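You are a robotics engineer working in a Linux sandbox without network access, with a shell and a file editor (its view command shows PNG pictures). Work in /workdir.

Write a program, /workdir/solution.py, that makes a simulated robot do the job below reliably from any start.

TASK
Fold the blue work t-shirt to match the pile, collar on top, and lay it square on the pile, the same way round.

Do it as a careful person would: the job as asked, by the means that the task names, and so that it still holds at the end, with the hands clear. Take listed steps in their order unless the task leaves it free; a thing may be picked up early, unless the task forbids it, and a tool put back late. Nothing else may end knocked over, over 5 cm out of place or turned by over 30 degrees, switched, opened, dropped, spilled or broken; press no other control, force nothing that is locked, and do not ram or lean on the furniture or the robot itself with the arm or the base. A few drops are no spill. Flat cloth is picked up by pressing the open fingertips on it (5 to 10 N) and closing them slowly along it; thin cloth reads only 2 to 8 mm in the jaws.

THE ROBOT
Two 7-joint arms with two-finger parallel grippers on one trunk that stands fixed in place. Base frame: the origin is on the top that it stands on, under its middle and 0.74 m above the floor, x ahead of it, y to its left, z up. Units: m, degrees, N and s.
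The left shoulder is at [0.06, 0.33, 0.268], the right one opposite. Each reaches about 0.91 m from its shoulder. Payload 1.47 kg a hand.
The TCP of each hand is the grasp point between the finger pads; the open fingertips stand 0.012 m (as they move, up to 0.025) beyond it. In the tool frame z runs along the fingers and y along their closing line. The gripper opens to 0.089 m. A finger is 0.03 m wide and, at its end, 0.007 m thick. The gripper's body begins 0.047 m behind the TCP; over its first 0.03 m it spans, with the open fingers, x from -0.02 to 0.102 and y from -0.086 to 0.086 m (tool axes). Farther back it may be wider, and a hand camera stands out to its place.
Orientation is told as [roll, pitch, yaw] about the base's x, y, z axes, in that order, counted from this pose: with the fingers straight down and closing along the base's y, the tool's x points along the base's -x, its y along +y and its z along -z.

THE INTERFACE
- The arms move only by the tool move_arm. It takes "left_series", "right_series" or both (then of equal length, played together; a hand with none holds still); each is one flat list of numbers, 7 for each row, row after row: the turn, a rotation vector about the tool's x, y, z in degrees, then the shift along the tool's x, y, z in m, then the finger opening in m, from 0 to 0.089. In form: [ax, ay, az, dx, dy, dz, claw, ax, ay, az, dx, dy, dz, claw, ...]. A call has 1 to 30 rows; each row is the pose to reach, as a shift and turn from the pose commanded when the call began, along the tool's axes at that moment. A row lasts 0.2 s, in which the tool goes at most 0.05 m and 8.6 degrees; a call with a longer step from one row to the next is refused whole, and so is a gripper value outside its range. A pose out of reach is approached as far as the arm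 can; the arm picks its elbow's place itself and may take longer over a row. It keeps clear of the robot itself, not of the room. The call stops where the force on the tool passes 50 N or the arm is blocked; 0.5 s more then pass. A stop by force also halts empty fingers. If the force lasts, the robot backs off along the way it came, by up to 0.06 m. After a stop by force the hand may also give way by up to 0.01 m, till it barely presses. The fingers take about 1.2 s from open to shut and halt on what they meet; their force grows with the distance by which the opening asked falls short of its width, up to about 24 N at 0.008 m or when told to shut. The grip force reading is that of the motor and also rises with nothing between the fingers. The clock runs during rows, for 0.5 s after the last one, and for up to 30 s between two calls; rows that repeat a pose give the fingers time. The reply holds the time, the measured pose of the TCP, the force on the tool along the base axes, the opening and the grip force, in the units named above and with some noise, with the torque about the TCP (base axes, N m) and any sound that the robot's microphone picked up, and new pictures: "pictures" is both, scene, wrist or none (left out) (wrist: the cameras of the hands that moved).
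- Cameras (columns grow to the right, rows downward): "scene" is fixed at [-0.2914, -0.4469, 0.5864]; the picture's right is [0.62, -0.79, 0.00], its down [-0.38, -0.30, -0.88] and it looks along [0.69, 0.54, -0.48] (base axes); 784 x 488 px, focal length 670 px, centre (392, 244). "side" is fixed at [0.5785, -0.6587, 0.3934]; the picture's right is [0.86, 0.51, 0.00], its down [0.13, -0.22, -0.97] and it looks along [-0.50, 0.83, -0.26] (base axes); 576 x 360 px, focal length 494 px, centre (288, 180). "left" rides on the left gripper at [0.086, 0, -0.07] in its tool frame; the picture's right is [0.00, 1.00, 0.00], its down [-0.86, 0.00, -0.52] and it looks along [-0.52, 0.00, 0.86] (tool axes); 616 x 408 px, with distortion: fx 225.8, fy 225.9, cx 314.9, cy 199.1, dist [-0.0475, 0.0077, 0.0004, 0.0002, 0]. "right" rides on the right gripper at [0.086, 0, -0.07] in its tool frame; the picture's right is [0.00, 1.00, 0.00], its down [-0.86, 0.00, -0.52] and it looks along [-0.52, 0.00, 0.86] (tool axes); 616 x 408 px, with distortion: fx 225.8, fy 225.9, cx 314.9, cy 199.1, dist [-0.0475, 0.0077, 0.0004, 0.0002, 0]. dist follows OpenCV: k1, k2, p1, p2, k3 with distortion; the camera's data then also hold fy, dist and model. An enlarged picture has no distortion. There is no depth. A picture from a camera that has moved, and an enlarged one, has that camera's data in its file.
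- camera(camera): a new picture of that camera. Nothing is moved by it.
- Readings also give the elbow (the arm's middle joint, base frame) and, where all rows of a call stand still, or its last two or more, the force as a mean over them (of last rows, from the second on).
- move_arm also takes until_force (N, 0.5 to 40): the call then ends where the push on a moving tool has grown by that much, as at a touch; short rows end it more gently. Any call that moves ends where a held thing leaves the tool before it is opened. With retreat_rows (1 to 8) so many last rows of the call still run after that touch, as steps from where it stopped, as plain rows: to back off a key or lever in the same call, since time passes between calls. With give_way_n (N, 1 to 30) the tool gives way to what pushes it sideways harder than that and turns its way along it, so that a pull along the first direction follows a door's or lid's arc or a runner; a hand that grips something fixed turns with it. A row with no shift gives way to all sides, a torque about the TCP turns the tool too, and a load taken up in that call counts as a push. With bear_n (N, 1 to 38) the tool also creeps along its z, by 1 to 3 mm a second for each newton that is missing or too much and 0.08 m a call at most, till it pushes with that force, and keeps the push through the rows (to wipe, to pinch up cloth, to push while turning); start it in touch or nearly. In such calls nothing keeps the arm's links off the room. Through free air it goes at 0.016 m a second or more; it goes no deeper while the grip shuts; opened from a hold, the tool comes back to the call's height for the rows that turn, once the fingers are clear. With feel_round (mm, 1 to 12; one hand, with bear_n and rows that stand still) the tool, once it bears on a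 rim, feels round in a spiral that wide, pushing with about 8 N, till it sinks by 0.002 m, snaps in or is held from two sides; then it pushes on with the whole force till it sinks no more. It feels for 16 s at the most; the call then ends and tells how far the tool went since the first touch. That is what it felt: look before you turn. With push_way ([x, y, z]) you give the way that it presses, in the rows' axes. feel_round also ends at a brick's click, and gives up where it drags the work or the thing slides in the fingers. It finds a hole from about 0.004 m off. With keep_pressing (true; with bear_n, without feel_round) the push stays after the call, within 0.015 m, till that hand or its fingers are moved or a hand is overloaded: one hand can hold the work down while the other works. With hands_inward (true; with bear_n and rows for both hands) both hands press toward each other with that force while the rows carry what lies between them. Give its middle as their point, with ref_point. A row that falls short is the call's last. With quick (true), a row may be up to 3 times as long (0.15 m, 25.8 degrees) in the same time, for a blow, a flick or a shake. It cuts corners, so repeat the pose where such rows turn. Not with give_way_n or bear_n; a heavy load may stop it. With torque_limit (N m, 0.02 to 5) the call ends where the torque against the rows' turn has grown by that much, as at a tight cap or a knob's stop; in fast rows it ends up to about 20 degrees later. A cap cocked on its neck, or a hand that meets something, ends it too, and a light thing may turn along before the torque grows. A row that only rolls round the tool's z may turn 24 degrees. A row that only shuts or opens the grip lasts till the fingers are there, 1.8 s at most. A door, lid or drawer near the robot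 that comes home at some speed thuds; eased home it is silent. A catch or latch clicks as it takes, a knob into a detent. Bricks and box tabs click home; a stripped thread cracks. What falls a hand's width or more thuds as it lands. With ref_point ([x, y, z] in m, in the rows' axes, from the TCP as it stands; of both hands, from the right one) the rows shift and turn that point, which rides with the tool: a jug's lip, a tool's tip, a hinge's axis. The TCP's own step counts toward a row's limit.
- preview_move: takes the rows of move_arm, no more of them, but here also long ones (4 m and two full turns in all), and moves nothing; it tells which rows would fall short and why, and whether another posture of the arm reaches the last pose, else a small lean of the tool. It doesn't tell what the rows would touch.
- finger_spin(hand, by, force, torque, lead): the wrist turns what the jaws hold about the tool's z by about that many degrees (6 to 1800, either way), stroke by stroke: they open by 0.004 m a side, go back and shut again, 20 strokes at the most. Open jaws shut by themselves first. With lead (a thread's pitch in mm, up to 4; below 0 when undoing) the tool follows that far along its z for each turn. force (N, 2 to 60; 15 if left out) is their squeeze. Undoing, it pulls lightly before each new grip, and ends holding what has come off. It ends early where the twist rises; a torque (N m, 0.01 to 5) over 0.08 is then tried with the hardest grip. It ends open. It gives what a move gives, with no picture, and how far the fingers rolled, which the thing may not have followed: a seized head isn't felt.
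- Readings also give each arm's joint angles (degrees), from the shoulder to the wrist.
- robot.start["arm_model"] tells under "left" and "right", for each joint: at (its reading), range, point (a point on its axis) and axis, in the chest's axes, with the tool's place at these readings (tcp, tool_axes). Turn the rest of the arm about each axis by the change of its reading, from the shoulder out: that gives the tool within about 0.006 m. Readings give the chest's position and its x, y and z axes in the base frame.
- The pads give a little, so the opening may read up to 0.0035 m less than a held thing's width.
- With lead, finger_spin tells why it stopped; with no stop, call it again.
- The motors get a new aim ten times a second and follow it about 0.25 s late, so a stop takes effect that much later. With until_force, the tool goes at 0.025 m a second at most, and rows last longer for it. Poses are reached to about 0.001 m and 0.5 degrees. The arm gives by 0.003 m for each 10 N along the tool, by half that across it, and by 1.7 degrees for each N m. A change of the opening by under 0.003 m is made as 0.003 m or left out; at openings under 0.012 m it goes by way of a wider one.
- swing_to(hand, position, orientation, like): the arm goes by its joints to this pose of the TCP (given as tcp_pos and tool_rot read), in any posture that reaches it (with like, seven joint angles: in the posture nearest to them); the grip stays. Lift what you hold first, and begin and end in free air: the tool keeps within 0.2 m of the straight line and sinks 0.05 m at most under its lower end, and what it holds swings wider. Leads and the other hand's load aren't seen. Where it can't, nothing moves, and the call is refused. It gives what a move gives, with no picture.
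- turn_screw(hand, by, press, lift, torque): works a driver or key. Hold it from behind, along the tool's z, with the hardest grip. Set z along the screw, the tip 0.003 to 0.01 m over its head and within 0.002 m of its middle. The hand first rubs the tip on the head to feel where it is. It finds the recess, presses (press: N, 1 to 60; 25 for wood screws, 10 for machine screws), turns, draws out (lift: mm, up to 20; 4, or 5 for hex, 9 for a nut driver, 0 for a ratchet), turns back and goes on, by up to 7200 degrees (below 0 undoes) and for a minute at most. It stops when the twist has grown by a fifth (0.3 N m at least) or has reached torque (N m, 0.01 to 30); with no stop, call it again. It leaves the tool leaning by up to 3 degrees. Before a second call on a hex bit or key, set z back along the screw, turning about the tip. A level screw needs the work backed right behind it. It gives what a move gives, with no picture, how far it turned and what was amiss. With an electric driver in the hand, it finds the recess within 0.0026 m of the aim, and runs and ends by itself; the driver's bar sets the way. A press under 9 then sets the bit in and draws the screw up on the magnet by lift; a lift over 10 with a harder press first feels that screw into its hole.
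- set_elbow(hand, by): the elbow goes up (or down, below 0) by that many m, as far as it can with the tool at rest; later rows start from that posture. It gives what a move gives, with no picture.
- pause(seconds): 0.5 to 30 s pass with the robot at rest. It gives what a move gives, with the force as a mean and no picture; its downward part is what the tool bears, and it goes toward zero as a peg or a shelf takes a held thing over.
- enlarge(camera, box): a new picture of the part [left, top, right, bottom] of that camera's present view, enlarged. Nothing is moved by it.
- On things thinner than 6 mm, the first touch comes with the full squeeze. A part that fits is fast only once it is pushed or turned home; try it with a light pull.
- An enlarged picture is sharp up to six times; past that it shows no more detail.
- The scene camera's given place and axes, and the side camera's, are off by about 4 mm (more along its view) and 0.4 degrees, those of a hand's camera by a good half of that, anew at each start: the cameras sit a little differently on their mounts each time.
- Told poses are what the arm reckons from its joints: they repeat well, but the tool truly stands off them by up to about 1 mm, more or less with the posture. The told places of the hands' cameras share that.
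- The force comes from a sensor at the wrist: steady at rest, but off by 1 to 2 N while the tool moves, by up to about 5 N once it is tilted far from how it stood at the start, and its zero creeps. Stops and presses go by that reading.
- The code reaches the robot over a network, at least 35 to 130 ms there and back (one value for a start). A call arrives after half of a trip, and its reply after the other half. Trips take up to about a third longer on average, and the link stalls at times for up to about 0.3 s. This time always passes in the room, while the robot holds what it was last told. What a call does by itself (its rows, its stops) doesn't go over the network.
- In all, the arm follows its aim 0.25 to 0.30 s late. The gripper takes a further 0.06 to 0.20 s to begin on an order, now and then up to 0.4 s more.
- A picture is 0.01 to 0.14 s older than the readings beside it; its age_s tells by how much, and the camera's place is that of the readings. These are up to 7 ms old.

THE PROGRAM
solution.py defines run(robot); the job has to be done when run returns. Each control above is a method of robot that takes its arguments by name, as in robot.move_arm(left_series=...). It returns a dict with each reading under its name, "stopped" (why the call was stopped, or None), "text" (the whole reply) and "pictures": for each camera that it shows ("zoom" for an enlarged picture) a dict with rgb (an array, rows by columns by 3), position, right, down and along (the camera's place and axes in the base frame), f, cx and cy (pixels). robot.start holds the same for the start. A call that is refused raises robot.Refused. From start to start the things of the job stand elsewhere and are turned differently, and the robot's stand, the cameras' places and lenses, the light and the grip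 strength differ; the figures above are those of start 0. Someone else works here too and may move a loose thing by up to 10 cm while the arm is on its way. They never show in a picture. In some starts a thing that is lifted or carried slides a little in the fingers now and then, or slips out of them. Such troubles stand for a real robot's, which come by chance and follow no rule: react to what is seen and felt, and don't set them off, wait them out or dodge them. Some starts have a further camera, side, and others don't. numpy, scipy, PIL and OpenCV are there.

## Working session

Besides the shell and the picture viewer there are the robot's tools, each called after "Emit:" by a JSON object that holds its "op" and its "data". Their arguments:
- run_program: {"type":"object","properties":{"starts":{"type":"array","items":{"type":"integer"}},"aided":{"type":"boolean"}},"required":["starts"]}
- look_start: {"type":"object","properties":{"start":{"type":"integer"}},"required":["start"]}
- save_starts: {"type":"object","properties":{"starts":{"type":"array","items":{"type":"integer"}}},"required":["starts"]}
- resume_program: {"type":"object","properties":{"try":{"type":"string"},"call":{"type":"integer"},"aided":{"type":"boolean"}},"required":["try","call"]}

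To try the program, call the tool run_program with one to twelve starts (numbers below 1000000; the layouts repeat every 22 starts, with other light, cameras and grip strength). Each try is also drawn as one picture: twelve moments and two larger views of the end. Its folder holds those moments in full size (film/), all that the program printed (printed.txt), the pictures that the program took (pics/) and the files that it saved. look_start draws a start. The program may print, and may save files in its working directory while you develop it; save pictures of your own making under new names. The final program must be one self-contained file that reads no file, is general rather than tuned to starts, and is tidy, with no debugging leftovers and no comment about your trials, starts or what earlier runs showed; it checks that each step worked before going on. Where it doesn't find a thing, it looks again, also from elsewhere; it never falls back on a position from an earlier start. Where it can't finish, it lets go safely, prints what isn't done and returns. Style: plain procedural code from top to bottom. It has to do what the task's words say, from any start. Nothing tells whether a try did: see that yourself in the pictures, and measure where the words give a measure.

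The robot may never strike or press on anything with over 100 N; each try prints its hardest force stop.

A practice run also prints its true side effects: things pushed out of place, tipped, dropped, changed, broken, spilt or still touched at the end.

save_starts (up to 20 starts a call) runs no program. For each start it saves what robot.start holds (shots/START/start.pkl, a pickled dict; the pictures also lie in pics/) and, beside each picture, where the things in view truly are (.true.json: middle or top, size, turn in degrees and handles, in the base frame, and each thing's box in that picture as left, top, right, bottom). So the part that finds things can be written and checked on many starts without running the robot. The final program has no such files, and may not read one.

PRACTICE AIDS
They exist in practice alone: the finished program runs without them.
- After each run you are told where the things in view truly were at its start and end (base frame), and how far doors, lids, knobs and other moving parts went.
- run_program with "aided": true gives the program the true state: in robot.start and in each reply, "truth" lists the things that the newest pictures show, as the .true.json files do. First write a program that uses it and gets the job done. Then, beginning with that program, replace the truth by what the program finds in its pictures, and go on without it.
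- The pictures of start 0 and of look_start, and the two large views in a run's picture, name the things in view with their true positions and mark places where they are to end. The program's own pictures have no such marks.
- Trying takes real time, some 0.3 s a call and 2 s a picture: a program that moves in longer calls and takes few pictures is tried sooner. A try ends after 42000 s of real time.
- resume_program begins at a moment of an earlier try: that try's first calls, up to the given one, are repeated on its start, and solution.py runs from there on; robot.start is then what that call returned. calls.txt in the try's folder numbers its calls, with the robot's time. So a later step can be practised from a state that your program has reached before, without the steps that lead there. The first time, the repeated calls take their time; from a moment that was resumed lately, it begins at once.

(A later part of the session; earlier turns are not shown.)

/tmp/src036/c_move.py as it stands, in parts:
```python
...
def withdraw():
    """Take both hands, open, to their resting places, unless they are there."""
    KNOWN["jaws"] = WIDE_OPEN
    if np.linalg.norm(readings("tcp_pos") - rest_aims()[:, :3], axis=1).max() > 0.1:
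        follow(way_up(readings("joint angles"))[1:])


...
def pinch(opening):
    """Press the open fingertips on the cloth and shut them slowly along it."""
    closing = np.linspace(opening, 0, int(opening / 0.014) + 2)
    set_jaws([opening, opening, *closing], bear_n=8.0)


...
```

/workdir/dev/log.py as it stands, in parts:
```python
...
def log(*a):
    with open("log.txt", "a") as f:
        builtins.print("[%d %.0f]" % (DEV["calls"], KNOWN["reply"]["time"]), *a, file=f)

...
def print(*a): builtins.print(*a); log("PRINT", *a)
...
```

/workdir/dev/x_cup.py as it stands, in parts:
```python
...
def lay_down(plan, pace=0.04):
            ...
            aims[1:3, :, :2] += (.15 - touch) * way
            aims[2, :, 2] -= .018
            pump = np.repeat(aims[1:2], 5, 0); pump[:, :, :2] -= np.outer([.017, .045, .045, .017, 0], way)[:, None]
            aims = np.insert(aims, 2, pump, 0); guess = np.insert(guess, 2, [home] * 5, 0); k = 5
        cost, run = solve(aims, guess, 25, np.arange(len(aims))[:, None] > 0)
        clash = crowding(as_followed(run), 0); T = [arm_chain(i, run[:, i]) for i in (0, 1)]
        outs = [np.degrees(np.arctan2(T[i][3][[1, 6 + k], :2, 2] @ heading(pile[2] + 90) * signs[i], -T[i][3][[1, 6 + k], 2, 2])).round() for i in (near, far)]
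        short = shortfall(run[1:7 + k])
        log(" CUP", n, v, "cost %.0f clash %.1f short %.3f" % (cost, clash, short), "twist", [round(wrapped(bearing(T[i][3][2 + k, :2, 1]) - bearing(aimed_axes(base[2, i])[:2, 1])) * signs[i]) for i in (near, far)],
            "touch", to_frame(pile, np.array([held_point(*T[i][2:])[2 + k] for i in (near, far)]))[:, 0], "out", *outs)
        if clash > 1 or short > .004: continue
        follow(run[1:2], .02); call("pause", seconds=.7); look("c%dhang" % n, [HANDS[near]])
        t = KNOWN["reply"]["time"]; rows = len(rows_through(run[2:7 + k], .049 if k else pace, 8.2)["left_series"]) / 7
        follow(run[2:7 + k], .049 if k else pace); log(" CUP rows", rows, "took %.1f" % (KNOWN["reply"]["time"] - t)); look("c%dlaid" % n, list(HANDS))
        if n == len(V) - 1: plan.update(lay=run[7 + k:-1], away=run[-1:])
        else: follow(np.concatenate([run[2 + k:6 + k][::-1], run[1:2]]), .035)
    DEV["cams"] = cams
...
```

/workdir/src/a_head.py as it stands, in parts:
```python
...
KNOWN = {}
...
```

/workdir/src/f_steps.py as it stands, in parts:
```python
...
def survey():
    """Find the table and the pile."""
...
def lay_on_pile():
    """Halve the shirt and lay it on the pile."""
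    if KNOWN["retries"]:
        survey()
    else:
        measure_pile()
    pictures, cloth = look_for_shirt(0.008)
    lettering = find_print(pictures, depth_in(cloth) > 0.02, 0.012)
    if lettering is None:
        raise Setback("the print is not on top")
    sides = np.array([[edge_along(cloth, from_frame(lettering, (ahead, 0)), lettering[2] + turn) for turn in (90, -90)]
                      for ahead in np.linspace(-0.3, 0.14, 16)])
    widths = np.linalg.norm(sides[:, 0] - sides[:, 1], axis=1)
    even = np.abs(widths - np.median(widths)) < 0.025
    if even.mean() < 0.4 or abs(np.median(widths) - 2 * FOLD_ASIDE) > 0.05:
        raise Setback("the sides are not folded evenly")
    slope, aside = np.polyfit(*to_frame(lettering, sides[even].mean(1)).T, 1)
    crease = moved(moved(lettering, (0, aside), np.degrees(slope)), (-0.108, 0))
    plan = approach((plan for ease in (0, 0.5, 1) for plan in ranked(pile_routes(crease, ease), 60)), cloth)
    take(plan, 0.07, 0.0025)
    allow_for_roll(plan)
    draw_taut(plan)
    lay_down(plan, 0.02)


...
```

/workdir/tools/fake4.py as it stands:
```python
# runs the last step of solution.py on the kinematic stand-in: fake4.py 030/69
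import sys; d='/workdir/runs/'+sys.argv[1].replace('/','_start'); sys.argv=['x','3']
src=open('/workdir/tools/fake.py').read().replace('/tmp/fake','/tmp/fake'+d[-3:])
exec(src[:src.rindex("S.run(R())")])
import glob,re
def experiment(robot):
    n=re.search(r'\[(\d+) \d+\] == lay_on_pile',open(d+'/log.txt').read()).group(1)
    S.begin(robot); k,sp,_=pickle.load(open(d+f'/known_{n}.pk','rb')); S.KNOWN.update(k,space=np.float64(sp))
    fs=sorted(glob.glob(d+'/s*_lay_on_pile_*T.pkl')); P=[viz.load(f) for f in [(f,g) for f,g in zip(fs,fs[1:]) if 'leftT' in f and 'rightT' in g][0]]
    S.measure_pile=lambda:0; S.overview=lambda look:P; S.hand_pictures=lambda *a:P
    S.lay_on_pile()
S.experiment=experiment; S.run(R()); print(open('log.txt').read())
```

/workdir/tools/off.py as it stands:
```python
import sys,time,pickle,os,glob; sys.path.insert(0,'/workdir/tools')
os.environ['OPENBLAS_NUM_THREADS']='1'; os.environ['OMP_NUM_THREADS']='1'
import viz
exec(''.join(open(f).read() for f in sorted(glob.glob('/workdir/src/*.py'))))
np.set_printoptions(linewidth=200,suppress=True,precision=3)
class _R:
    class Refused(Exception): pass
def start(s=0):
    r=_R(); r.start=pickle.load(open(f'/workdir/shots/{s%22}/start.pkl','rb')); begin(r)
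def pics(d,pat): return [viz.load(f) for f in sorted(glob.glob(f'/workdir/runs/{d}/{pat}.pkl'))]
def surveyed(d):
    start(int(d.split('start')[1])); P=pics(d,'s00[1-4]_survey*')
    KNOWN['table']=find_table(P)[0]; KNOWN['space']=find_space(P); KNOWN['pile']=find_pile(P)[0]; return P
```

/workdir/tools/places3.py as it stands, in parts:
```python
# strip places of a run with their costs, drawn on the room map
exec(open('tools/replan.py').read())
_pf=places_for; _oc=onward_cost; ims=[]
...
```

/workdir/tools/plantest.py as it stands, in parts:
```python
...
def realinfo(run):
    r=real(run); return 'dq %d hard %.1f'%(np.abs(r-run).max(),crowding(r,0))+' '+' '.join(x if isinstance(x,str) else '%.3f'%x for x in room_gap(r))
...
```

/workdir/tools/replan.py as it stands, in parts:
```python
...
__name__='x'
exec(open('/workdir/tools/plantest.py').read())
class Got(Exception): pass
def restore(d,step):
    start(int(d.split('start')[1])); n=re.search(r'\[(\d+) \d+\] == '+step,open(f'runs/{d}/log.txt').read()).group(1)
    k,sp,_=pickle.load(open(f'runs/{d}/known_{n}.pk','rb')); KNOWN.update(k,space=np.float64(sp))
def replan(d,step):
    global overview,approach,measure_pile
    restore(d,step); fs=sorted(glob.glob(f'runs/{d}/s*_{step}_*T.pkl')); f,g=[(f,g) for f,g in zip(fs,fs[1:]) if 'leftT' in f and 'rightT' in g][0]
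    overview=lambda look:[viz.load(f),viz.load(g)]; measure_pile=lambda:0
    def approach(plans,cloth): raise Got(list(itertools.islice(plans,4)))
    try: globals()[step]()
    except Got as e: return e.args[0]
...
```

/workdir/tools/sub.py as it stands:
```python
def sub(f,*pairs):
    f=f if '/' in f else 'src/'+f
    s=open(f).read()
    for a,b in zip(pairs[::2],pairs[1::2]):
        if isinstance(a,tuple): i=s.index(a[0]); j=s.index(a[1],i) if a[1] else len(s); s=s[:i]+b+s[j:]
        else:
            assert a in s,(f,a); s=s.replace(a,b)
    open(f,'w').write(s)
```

```bash
cd /workdir && cat > tools/costs.py <<'E'
# replanned against logged costs: costs.py step,step runs...
exec(open('tools/replan.py').read())
for s in sys.argv[2:]:
    d=s.replace('/','_start'); L=open(f'runs/{d}/log.txt').read()
    for step in sys.argv[1].split(','):
        m=re.search('== '+step+r'.*?plans \d+ \S+ (\[.*?\] price \d+)',L,re.S)
        if not m: continue
        P=replan(d,step); print(s,int(s[4:])%22,step,m.group(1),'->',[round(p['cost']) for p in P],round(P[0]['price']),'clash %.1f'%P[0]['clash'],realinfo(P[0]['run']),flush=True)
E
python3 - <<'E'
import sys; sys.path.insert(0,'/workdir/tools')
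from sub import sub
sub('tools/replan.py',"KNOWN.update(k,space=np.float64(sp))","KNOWN.update(k,space=np.float64(sp),retries=0)\n    if step=='open_hem': KNOWN['hem']=None")
E
(timeout 560 python3 tools/costs.py open_hem,lay_flat 036/111 036/125 025/38 036/128 036/129 025/43 036/122 030/53 031/42 > /tmp/a.txt 2>&1 &  timeout 560 python3 tools/costs.py open_hem,lay_flat 032/115 036/120 036/127 030/26 037/140 031/36 025/33 036/110 > /tmp/c.txt 2>&1; wait); cat /tmp/a.txt /tmp/c.txt
```

```text
036/111 1 open_hem [24, 24, 25, 25] price 9 -> [24, 25, 25, 25] 9 clash 0.0 dq 2 hard 0.0 0.305 0.243 body 0.022 arms 0.215
036/111 1 lay_flat [16, 19, 19, 20] price 3 -> [16, 19, 23, 23] 3 clash 0.0 dq 5 hard 0.0 0.376 0.199 body 0.048 arms 0.146
036/125 15 open_hem [57, 60, 61, 62] price 44 -> [57, 59, 60, 60] 44 clash 0.0 dq 2 hard 0.0 0.266 0.300 body 0.040 arms 0.221
036/125 15 lay_flat [34, 36, 37, 38] price 17 -> [32, 36, 38, 41] 17 clash 0.0 dq 5 hard 0.0 0.357 0.287 body 0.027 arms 0.155
025/38 16 open_hem [47, 51, 52] price 31 -> [48, 53, 55, 57] 32 clash 0.0 dq 2 hard 0.0 0.264 0.195 body 0.018 arms 0.233
025/38 16 lay_flat [29, 30] price 13 -> [22, 25, 27, 30] 7 clash 0.0 dq 3 hard 0.0 0.347 0.287 body 0.024 arms 0.149
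036/128 18 open_hem [22, 22, 24, 25] price 9 -> [22, 24, 24, 24] 9 clash 0.0 dq 2 hard 0.0 0.302 0.230 body 0.025 arms 0.212
036/128 18 lay_flat [16, 18, 22, 28] price 3 -> [16, 18, 19, 23] 3 clash 0.0 dq 3 hard 0.0 0.385 0.199 body 0.050 arms 0.148
036/129 19 open_hem [26, 28, 28, 28] price 13 -> [26, 26, 28, 28] 13 clash 0.0 dq 2 hard 0.0 0.308 0.236 body 0.044 arms 0.232
036/129 19 lay_flat [19, 23, 23, 29] price 5 -> [19, 22, 23, 24] 5 clash 0.0 dq 5 hard 0.0 0.383 0.220 body 0.047 arms 0.162
025/43 21 open_hem [24, 24, 26] price 11 -> [23, 25, 25, 25] 11 clash 0.0 dq 2 hard 0.0 0.304 0.250 body 0.043 arms 0.232
025/43 21 lay_flat [18, 23, 25] price 4 -> [16, 19, 21, 24] 3 clash 0.0 dq 4 hard 0.0 0.376 0.235 body 0.039 arms 0.157
036/122 12 open_hem [23, 23, 26, 26] price 10 -> [26, 26, 26, 26] 10 clash 0.0 dq 2 hard 0.0 0.280 0.223 body 0.033 arms 0.238
036/122 12 lay_flat [17, 19, 21, 25] price 4 -> [16, 18, 21, 22] 4 clash 0.0 dq 4 hard 0.0 0.392 0.220 body 0.034 arms 0.152
030/53 9 open_hem [30, 33, 33, 38] price 17 -> [33, 37, 40, 40] 17 clash 0.0 dq 2 hard 0.0 0.319 0.227 body 0.030 arms 0.252
030/53 9 lay_flat [18, 22, 22, 28] price 4 -> [19, 22, 23, 29] 4 clash 0.0 dq 5 hard 0.0 0.368 0.227 body 0.027 arms 0.159
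031/42 20 open_hem [9, 9, 9, 11] price 2 -> [9, 9, 9, 10] 2 clash 0.0 dq 0 hard 0.0 0.041 0.140 body 0.069 arms 0.163
031/42 20 lay_flat [12, 12, 15, 15] price 2 -> [12, 12, 15, 15] 2 clash 0.0 dq 3 hard 0.0 0.102 0.052 body 0.140 arms 0.079
032/115 5 open_hem [21, 21, 24, 24] price 9 -> [21, 21, 24, 24] 9 clash 0.0 dq 2 hard 0.0 0.300 0.238 body 0.030 arms 0.215
032/115 5 lay_flat [18, 19, 23, 24] price 4 -> [18, 19, 23, 26] 4 clash 0.0 dq 4 hard 0.0 0.386 0.228 body 0.038 arms 0.162
036/120 10 open_hem [25, 27, 28, 28] price 13 -> [25, 25, 26, 27] 13 clash 0.0 dq 0 hard 0.0 0.278 0.033 body 0.054 arms 0.307
036/120 10 lay_flat [32, 34, 35, 36] price 18 -> [32, 34, 35, 37] 18 clash 0.0 dq 2 hard 0.0 0.286 0.053 body 0.061 arms 0.238
036/127 17 open_hem [15, 16, 17, 17] price 4 -> [16, 17, 17, 18] 4 clash 0.0 dq 0 hard 0.0 0.310 0.068 body 0.019 arms 0.349
036/127 17 lay_flat [17, 18, 19, 19] price 2 -> [17, 18, 19, 19] 2 clash 0.0 dq 3 hard 0.0 0.341 0.131 body 0.059 arms 0.210
030/26 4 open_hem [9, 10, 10, 11] price 2 -> [9, 10, 10, 11] 2 clash 0.0 dq 0 hard 0.0 0.036 0.128 body 0.064 arms 0.195
030/26 4 lay_flat [13, 13, 16, 16] price 2 -> [13, 13, 16, 16] 2 clash 0.0 dq 3 hard 0.0 0.096 0.058 body 0.141 arms 0.074
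037/140 8 open_hem [9, 10, 10, 10] price 2 -> [9, 10, 10, 10] 2 clash 0.0 dq 0 hard 0.0 0.038 0.133 body 0.064 arms 0.134
037/140 8 lay_flat [12, 12, 15, 16] price 2 -> [12, 12, 14, 15] 2 clash 0.0 dq 3 hard 0.0 0.094 0.045 body 0.044 arms 0.123
031/36 14 open_hem [9, 9, 9, 10] price 2 -> [9, 9, 9, 10] 2 clash 0.0 dq 0 hard 0.0 0.036 0.134 body 0.081 arms 0.178
031/36 14 lay_flat [12, 12, 15, 15] price 2 -> [12, 12, 15, 15] 2 clash 0.0 dq 3 hard 0.0 0.092 0.048 body 0.053 arms 0.126
025/33 11 open_hem [27, 31, 31] price 14 -> [27, 30, 30, 31] 14 clash 0.0 dq 2 hard 0.0 0.313 0.245 body 0.035 arms 0.227
025/33 11 lay_flat [20, 25] price 4 -> [18, 23, 27, 27] 4 clash 0.0 dq 4 hard 0.0 0.386 0.227 body 0.032 arms 0.163
036/110 0 open_hem [27, 29, 29, 29] price 13 -> [27, 29, 29, 31] 13 clash 0.0 dq 1 hard 0.0 0.295 0.040 body 0.017 arms 0.245
036/110 0 lay_flat [33, 35, 37, 38] price 18 -> [32, 35, 38, 38] 18 clash 0.0 dq 6 hard 0.0 0.305 0.066 body 0.075 arms 0.179
```

```bash
cd /workdir && python3 - <<'E'
import sys; sys.path.insert(0,'/workdir/tools')
from sub import sub
sub('c_move.py','bear_n=8.0','bear_n=9.0')
sub('f_steps.py','''    if KNOWN["retries"]:
        survey()
''','''    if KNOWN["retries"]:
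        withdraw()
        survey()
''')
E
bash tools/build.sh; timeout 500 python3 tools/fake4.py 037/147 | tail -4 | cut -c1-200
```

```text
1156 /tmp/main.py
[18 0]  at [ 0.614 -0.202  0.193] [ 0.708 -0.282  0.187] err [0. 0.] dq [1. 1.] out [45. -3.] w [35. 35.] F [0. 0.]
[18 0]    -> lay_on_pile None
[18 0] END wall 70
```

Emit:
{"op": "run_program", "data": {"starts": [164,169,148,156,137,152,136,146,141,143,153,149], "aided": true}}

```text
start 164: the program ran to its end; ended at 345 s after 122 calls; force stops 0; side effects: none; picture: runs/038_start164/film.png
truly, at the start (base frame, m): blue work t-shirt middle [0.273, -0.003, 0.02], its own corners (two of the hem, then the upper outer ends) [[0.187, -0.225, 0.002], [0.351, 0.211, 0.002], [0.321, 0.3, 0.016], [0.175, -0.293, 0.017]], the middle of its top edge [0.24, 0.03, 0.058], 28% lying open
truly, at the end (base frame, m): blue work t-shirt middle [0.163, -0.576, 0.075], its own corners (two of the hem, then the upper outer ends) [[0.006, -0.637, 0.061], [0.024, -0.514, 0.074], [0.05, -0.581, 0.082], [0.098, -0.602, 0.078]], the middle of its top edge [-0.009, -0.606, 0.071], 27% lying open

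start 169: the program ran to its end; ended at 340 s after 123 calls; force stops 0; side effects: none; picture: runs/038_start169/film.png
truly, at the start (base frame, m): blue work t-shirt middle [0.209, 0.049, 0.02], its own corners (two of the hem, then the upper outer ends) [[0.403, -0.089, 0.002], [0.021, 0.173, 0.002], [-0.078, 0.17, 0.024], [0.463, -0.13, 0.013]], the middle of its top edge [0.186, 0.021, 0.041], 29% lying open; folded work t-shirt middle [0.557, -0.352, 0.049], turned 140.0 degrees; folded work t-shirt middle [0.552, -0.36, 0.029], turned 141.0 degrees
truly, at the end (base frame, m): blue work t-shirt middle [0.57, -0.345, 0.075], its own corners (two of the hem, then the upper outer ends) [[0.561, -0.525, 0.062], [0.421, -0.414, 0.067], [0.5, -0.398, 0.069], [0.51, -0.4, 0.082]], the middle of its top edge [0.455, -0.473, 0.061], 28% lying open

start 148: the program ran to its end; ended at 320 s after 125 calls; force stops 0; side effects: none; picture: runs/038_start148/film.png
truly, at the start (base frame, m): blue work t-shirt middle [0.152, -0.049, 0.02], its own corners (two of the hem, then the upper outer ends) [[0.238, -0.27, 0.002], [0.073, 0.162, 0.002], [-0.023, 0.212, 0.017], [0.254, -0.347, 0.016]], the middle of its top edge [0.134, -0.036, 0.041], 28% lying open; folded work t-shirt middle [0.528, -0.394, 0.049], turned 124.0 degrees
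truly, at the end (base frame, m): blue work t-shirt middle [0.544, -0.387, 0.074], its own corners (two of the hem, then the upper outer ends) [[0.45, -0.534, 0.064], [0.396, -0.427, 0.063], [0.463, -0.422, 0.081], [0.474, -0.439, 0.09]], the middle of its top edge [0.401, -0.488, 0.067], 28% lying open

start 156: the program ran to its end; ended at 328 s after 125 calls; force stops 0; side effects: none; picture: runs/038_start156/film.png
truly, at the start (base frame, m): blue work t-shirt middle [0.234, -0.007, 0.019], its own corners (two of the hem, then the upper outer ends) [[0.213, 0.228, 0.002], [0.253, -0.237, 0.002], [0.309, -0.301, 0.017], [0.197, 0.288, 0.016]], the middle of its top edge [0.345, -0.014, 0.011], 30% lying open
truly, at the end (base frame, m): blue work t-shirt middle [0.217, 0.577, 0.076], its own corners (two of the hem, then the upper outer ends) [[0.343, 0.667, 0.074], [0.326, 0.537, 0.076], [0.318, 0.58, 0.073], [0.311, 0.555, 0.089]], the middle of its top edge [0.401, 0.563, 0.061], 28% lying open

start 137: the program ran to its end; ended at 336 s after 123 calls; force stops 0; side effects: none; picture: runs/038_start137/film.png
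truly, at the start (base frame, m): blue work t-shirt middle [0.28, 0.023, 0.019], its own corners (two of the hem, then the upper outer ends) [[0.471, -0.121, 0.002], [0.089, 0.144, 0.002], [0.005, 0.136, 0.01], [0.536, -0.15, 0.01]], the middle of its top edge [0.206, -0.06, 0.002], 31% lying open; folded work t-shirt middle [0.547, -0.457, 0.049], turned 142.0 degrees; folded work t-shirt middle [0.542, -0.464, 0.029], turned 143.0 degrees; folded work t-shirt middle [0.544, -0.473, 0.009], turned 141.0 degrees
truly, at the end (base frame, m): blue work t-shirt middle [0.556, -0.44, 0.075], its own corners (two of the hem, then the upper outer ends) [[0.547, -0.604, 0.065], [0.45, -0.518, 0.07], [0.478, -0.478, 0.077], [0.53, -0.541, 0.086]], the middle of its top edge [0.446, -0.579, 0.061], 28% lying open

start 152: the program ran to its end; ended at 323 s after 118 calls; force stops 0; side effects: none; picture: runs/038_start152/film.png
truly, at the start (base frame, m): blue work t-shirt middle [0.35, 0.254, 0.019], its own corners (two of the hem, then the upper outer ends) [[0.436, 0.036, 0.002], [0.262, 0.463, 0.002], [0.183, 0.512, 0.012], [0.463, -0.031, 0.015]], the middle of its top edge [0.255, 0.235, 0.01], 30% lying open; folded work t-shirt middle [0.355, -0.235, 0.049], turned 99.0 degrees; folded work t-shirt middle [0.346, -0.234, 0.029], turned 100.0 degrees; folded work t-shirt middle [0.341, -0.244, 0.009], turned 98.0 degrees
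truly, at the end (base frame, m): blue work t-shirt middle [0.373, -0.234, 0.073], its own corners (two of the hem, then the upper outer ends) [[0.236, -0.358, 0.07], [0.24, -0.219, 0.063], [0.287, -0.233, 0.074], [0.3, -0.189, 0.086]], the middle of its top edge [0.199, -0.274, 0.061], 27% lying open

start 136: the program ran to its end; ended at 321 s after 120 calls; force stops 0; side effects: none; picture: runs/038_start136/film.png
truly, at the start (base frame, m): blue work t-shirt middle [0.273, 0.305, 0.019], its own corners (two of the hem, then the upper outer ends) [[0.363, 0.087, 0.002], [0.182, 0.511, 0.002], [0.101, 0.564, 0.023], [0.399, 0.023, 0.018]], the middle of its top edge [0.236, 0.299, 0.039], 29% lying open; folded work t-shirt middle [0.37, -0.26, 0.049], turned 88.0 degrees; folded work t-shirt middle [0.36, -0.254, 0.029], turned 90.0 degrees; folded work t-shirt middle [0.354, -0.257, 0.009], turned 87.0 degrees
truly, at the end (base frame, m): blue work t-shirt middle [0.386, -0.258, 0.075], its own corners (two of the hem, then the upper outer ends) [[0.257, -0.331, 0.093], [0.27, -0.201, 0.067], [0.305, -0.257, 0.066], [0.32, -0.208, 0.094]], the middle of its top edge [0.211, -0.256, 0.061], 28% lying open

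start 146: the program ran to its end; ended at 321 s after 118 calls; force stops 0; side effects: none; picture: runs/038_start146/film.png
truly, at the start (base frame, m): blue work t-shirt middle [0.303, 0.267, 0.019], its own corners (two of the hem, then the upper outer ends) [[0.358, 0.036, 0.002], [0.24, 0.482, 0.002], [0.175, 0.544, 0.02], [0.387, -0.026, 0.011]], the middle of its top edge [0.208, 0.256, 0.018], 29% lying open; folded work t-shirt middle [0.367, -0.236, 0.049], turned 88.0 degrees; folded work t-shirt middle [0.356, -0.23, 0.029], turned 89.0 degrees; folded work t-shirt middle [0.351, -0.233, 0.009], turned 87.0 degrees
truly, at the end (base frame, m): blue work t-shirt middle [0.382, -0.24, 0.074], its own corners (two of the hem, then the upper outer ends) [[0.239, -0.321, 0.065], [0.237, -0.174, 0.062], [0.292, -0.225, 0.074], [0.315, -0.19, 0.082]], the middle of its top edge [0.201, -0.234, 0.061], 28% lying open

start 141: the program ran to its end; ended at 323 s after 123 calls; force stops 0; side effects: none; picture: runs/038_start141/film.png
truly, at the start (base frame, m): blue work t-shirt middle [0.245, -0.028, 0.02], its own corners (two of the hem, then the upper outer ends) [[0.379, -0.221, 0.002], [0.113, 0.156, 0.002], [0.023, 0.175, 0.022], [0.424, -0.281, 0.011]], the middle of its top edge [0.22, -0.032, 0.048], 29% lying open; folded work t-shirt middle [0.642, -0.33, 0.049], turned 134.0 degrees; folded work t-shirt middle [0.631, -0.332, 0.029], turned 135.0 degrees; folded work t-shirt middle [0.628, -0.339, 0.009], turned 132.0 degrees
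truly, at the end (base frame, m): blue work t-shirt middle [0.652, -0.319, 0.071], its own corners (two of the hem, then the upper outer ends) [[0.605, -0.472, 0.065], [0.508, -0.387, 0.063], [0.562, -0.341, 0.067], [0.564, -0.371, 0.076]], the middle of its top edge [0.508, -0.43, 0.061], 29% lying open

start 143: the program ran to its end; ended at 342 s after 122 calls; force stops 0; side effects: none; picture: runs/038_start143/film.png
truly, at the start (base frame, m): blue work t-shirt middle [0.277, 0.023, 0.019], its own corners (two of the hem, then the upper outer ends) [[0.437, -0.15, 0.002], [0.125, 0.192, 0.001], [0.034, 0.2, 0.019], [0.487, -0.193, 0.016]], the middle of its top edge [0.2, -0.002, 0.041], 29% lying open; folded work t-shirt middle [0.582, -0.393, 0.049], turned 129.0 degrees; folded work t-shirt middle [0.567, -0.391, 0.029], turned 130.0 degrees
truly, at the end (base frame, m): blue work t-shirt middle [0.59, -0.381, 0.074], its own corners (two of the hem, then the upper outer ends) [[0.516, -0.51, 0.061], [0.439, -0.429, 0.063], [0.522, -0.449, 0.078], [0.522, -0.408, 0.088]], the middle of its top edge [0.454, -0.5, 0.061], 28% lying open

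start 153: the program ran to its end; ended at 337 s after 125 calls; force stops 0; side effects: none; picture: runs/038_start153/film.png
truly, at the start (base frame, m): blue work t-shirt middle [0.296, 0.019, 0.019], its own corners (two of the hem, then the upper outer ends) [[0.477, -0.129, 0.002], [0.116, 0.16, 0.002], [0.027, 0.151, 0.016], [0.534, -0.164, 0.017]], the middle of its top edge [0.222, -0.03, 0.035], 29% lying open; folded work t-shirt middle [0.54, -0.445, 0.049], turned 123.0 degrees; folded work t-shirt middle [0.527, -0.443, 0.029], turned 124.0 degrees; folded work t-shirt middle [0.528, -0.452, 0.009], turned 121.0 degrees
truly, at the end (base frame, m): blue work t-shirt middle [0.549, -0.435, 0.073], its own corners (two of the hem, then the upper outer ends) [[0.465, -0.584, 0.066], [0.392, -0.472, 0.068], [0.484, -0.493, 0.074], [0.464, -0.474, 0.085]], the middle of its top edge [0.393, -0.514, 0.061], 28% lying open

start 149: the program ran to its end; ended at 338 s after 123 calls; force stops 0; side effects: none; picture: runs/038_start149/film.png
truly, at the start (base frame, m): blue work t-shirt middle [0.206, 0.053, 0.02], its own corners (two of the hem, then the upper outer ends) [[0.295, 0.269, 0.002], [0.121, -0.157, 0.001], [0.153, -0.241, 0.017], [0.324, 0.34, 0.012]], the middle of its top edge [0.229, 0.014, 0.047], 29% lying open
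truly, at the end (base frame, m): blue work t-shirt middle [0.241, 0.558, 0.073], its own corners (two of the hem, then the upper outer ends) [[0.358, 0.661, 0.064], [0.366, 0.521, 0.073], [0.348, 0.552, 0.073], [0.332, 0.561, 0.076]], the middle of its top edge [0.425, 0.573, 0.061], 30% lying open
Not done: the shirt does not lie square on the pile; it hangs over by 0.028 m, and its print is 0.003 m and 2 degrees off.
```

```bash
cd /workdir && python3 tools/packs.py '038*' 440 1 1 && ls view
```

```text
a.jpg
after_p1.jpg
b.jpg
c.jpg
ov0.jpg
ov1.jpg
ov2.jpg
ov3.jpg
```

View /workdir/view/a.jpg

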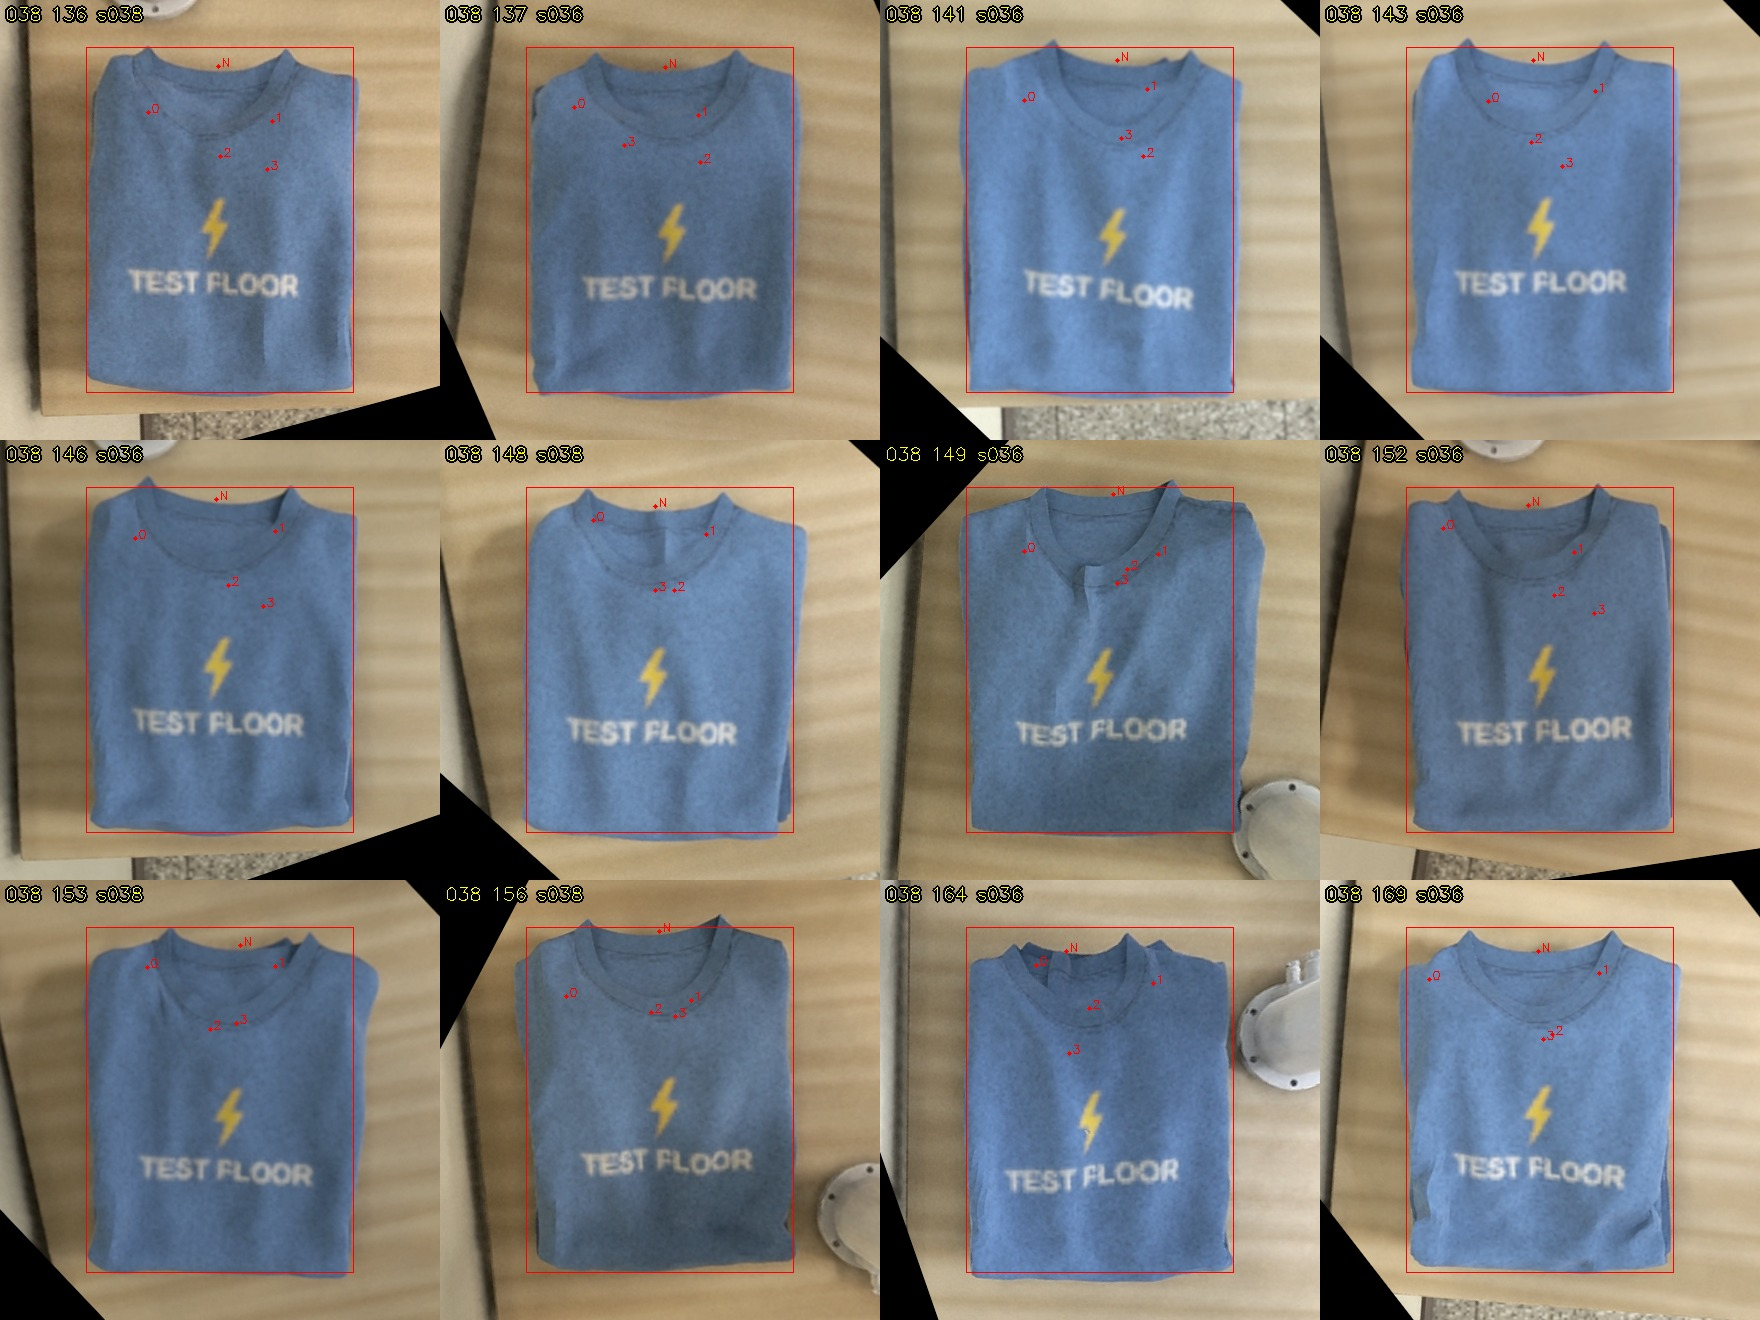

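```bash
cd /workdir; cat tools/packs.py
```

```text
# per run: pile before / pack after in the pile's frame, then oblique zooms
exec(open('/workdir/tools/off.py').read())
ims=[]; S=int(sys.argv[2]) if len(sys.argv)>2 else 380; N=int(sys.argv[3]) if len(sys.argv)>3 else 4
def raw(p,U,h):
    r=np.concatenate([U,np.full(U.shape[:-1]+(1,),h)],-1)-p['position']; d=r@p['along']
    return cv2.remap(p['rgb'],np.float32(p['cx']+p['f']*(r@p['right'])/d-.5),np.float32(p['cy']+p.get('fy',p['f'])*(r@p['down'])/d-.5),cv2.INTER_AREA)
for d in sorted(sum([glob.glob('runs/'+p) for p in sys.argv[1].split(',')],[])):
    fs=sorted(glob.glob(d+'/s*pack*zoom.pkl')); groups=[]
    for f in fs:
        n=int(os.path.basename(f)[1:4])
        if not groups or n>last+1: groups.append([])
        groups[-1].append(f); last=n
    if len(sys.argv)>4: groups=groups[-int(sys.argv[4]):]
    for g in groups:
        P=[viz.load(f) for f in g]; pile=P[0]['known']['pile']; P.sort(key=lambda p:np.linalg.norm(p['position'][:2]-pile[:2]))
        res=.46/S; L=np.stack(np.meshgrid(*[np.arange(S)*-res+.23]*2,indexing='ij'),-1)
        im=np.uint8(255*(raw(P[0],from_frame(pile,L),.072)/255)**.75).copy(); px=lambda q:np.int32((.23-np.array(q))/res)[::-1]
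        cv2.rectangle(im,px((.18,.14)),px((-.18,-.14)),(255,0,0),1)
        for t in P[0]['truth'] or []:
            if t['name'].startswith('blue'):
                for k,Q in enumerate(t['own_corners']+[t['neck']]): q=px(to_frame(pile,Q)); cv2.circle(im,q,2,(255,0,0),-1); cv2.putText(im,'0123N'[k],q+[3,0],0,.4,(255,0,0),1)
        row=[viz.label(im,d.split('/')[1].replace('_start',' ')+' '+os.path.basename(g[0])[:4])]
        for p in P[1:N]: s=S/max(p['rgb'].shape[:2]); row.append(np.uint8(255*(cv2.resize(p['rgb'],None,fx=s,fy=s,interpolation=cv2.INTER_AREA)/255)**.75))
        ims+=row+[np.zeros((1,1,3),np.uint8)]*(N-len(row))
viz.tile(ims,N*(1800//S//N),'view/a.jpg')
```

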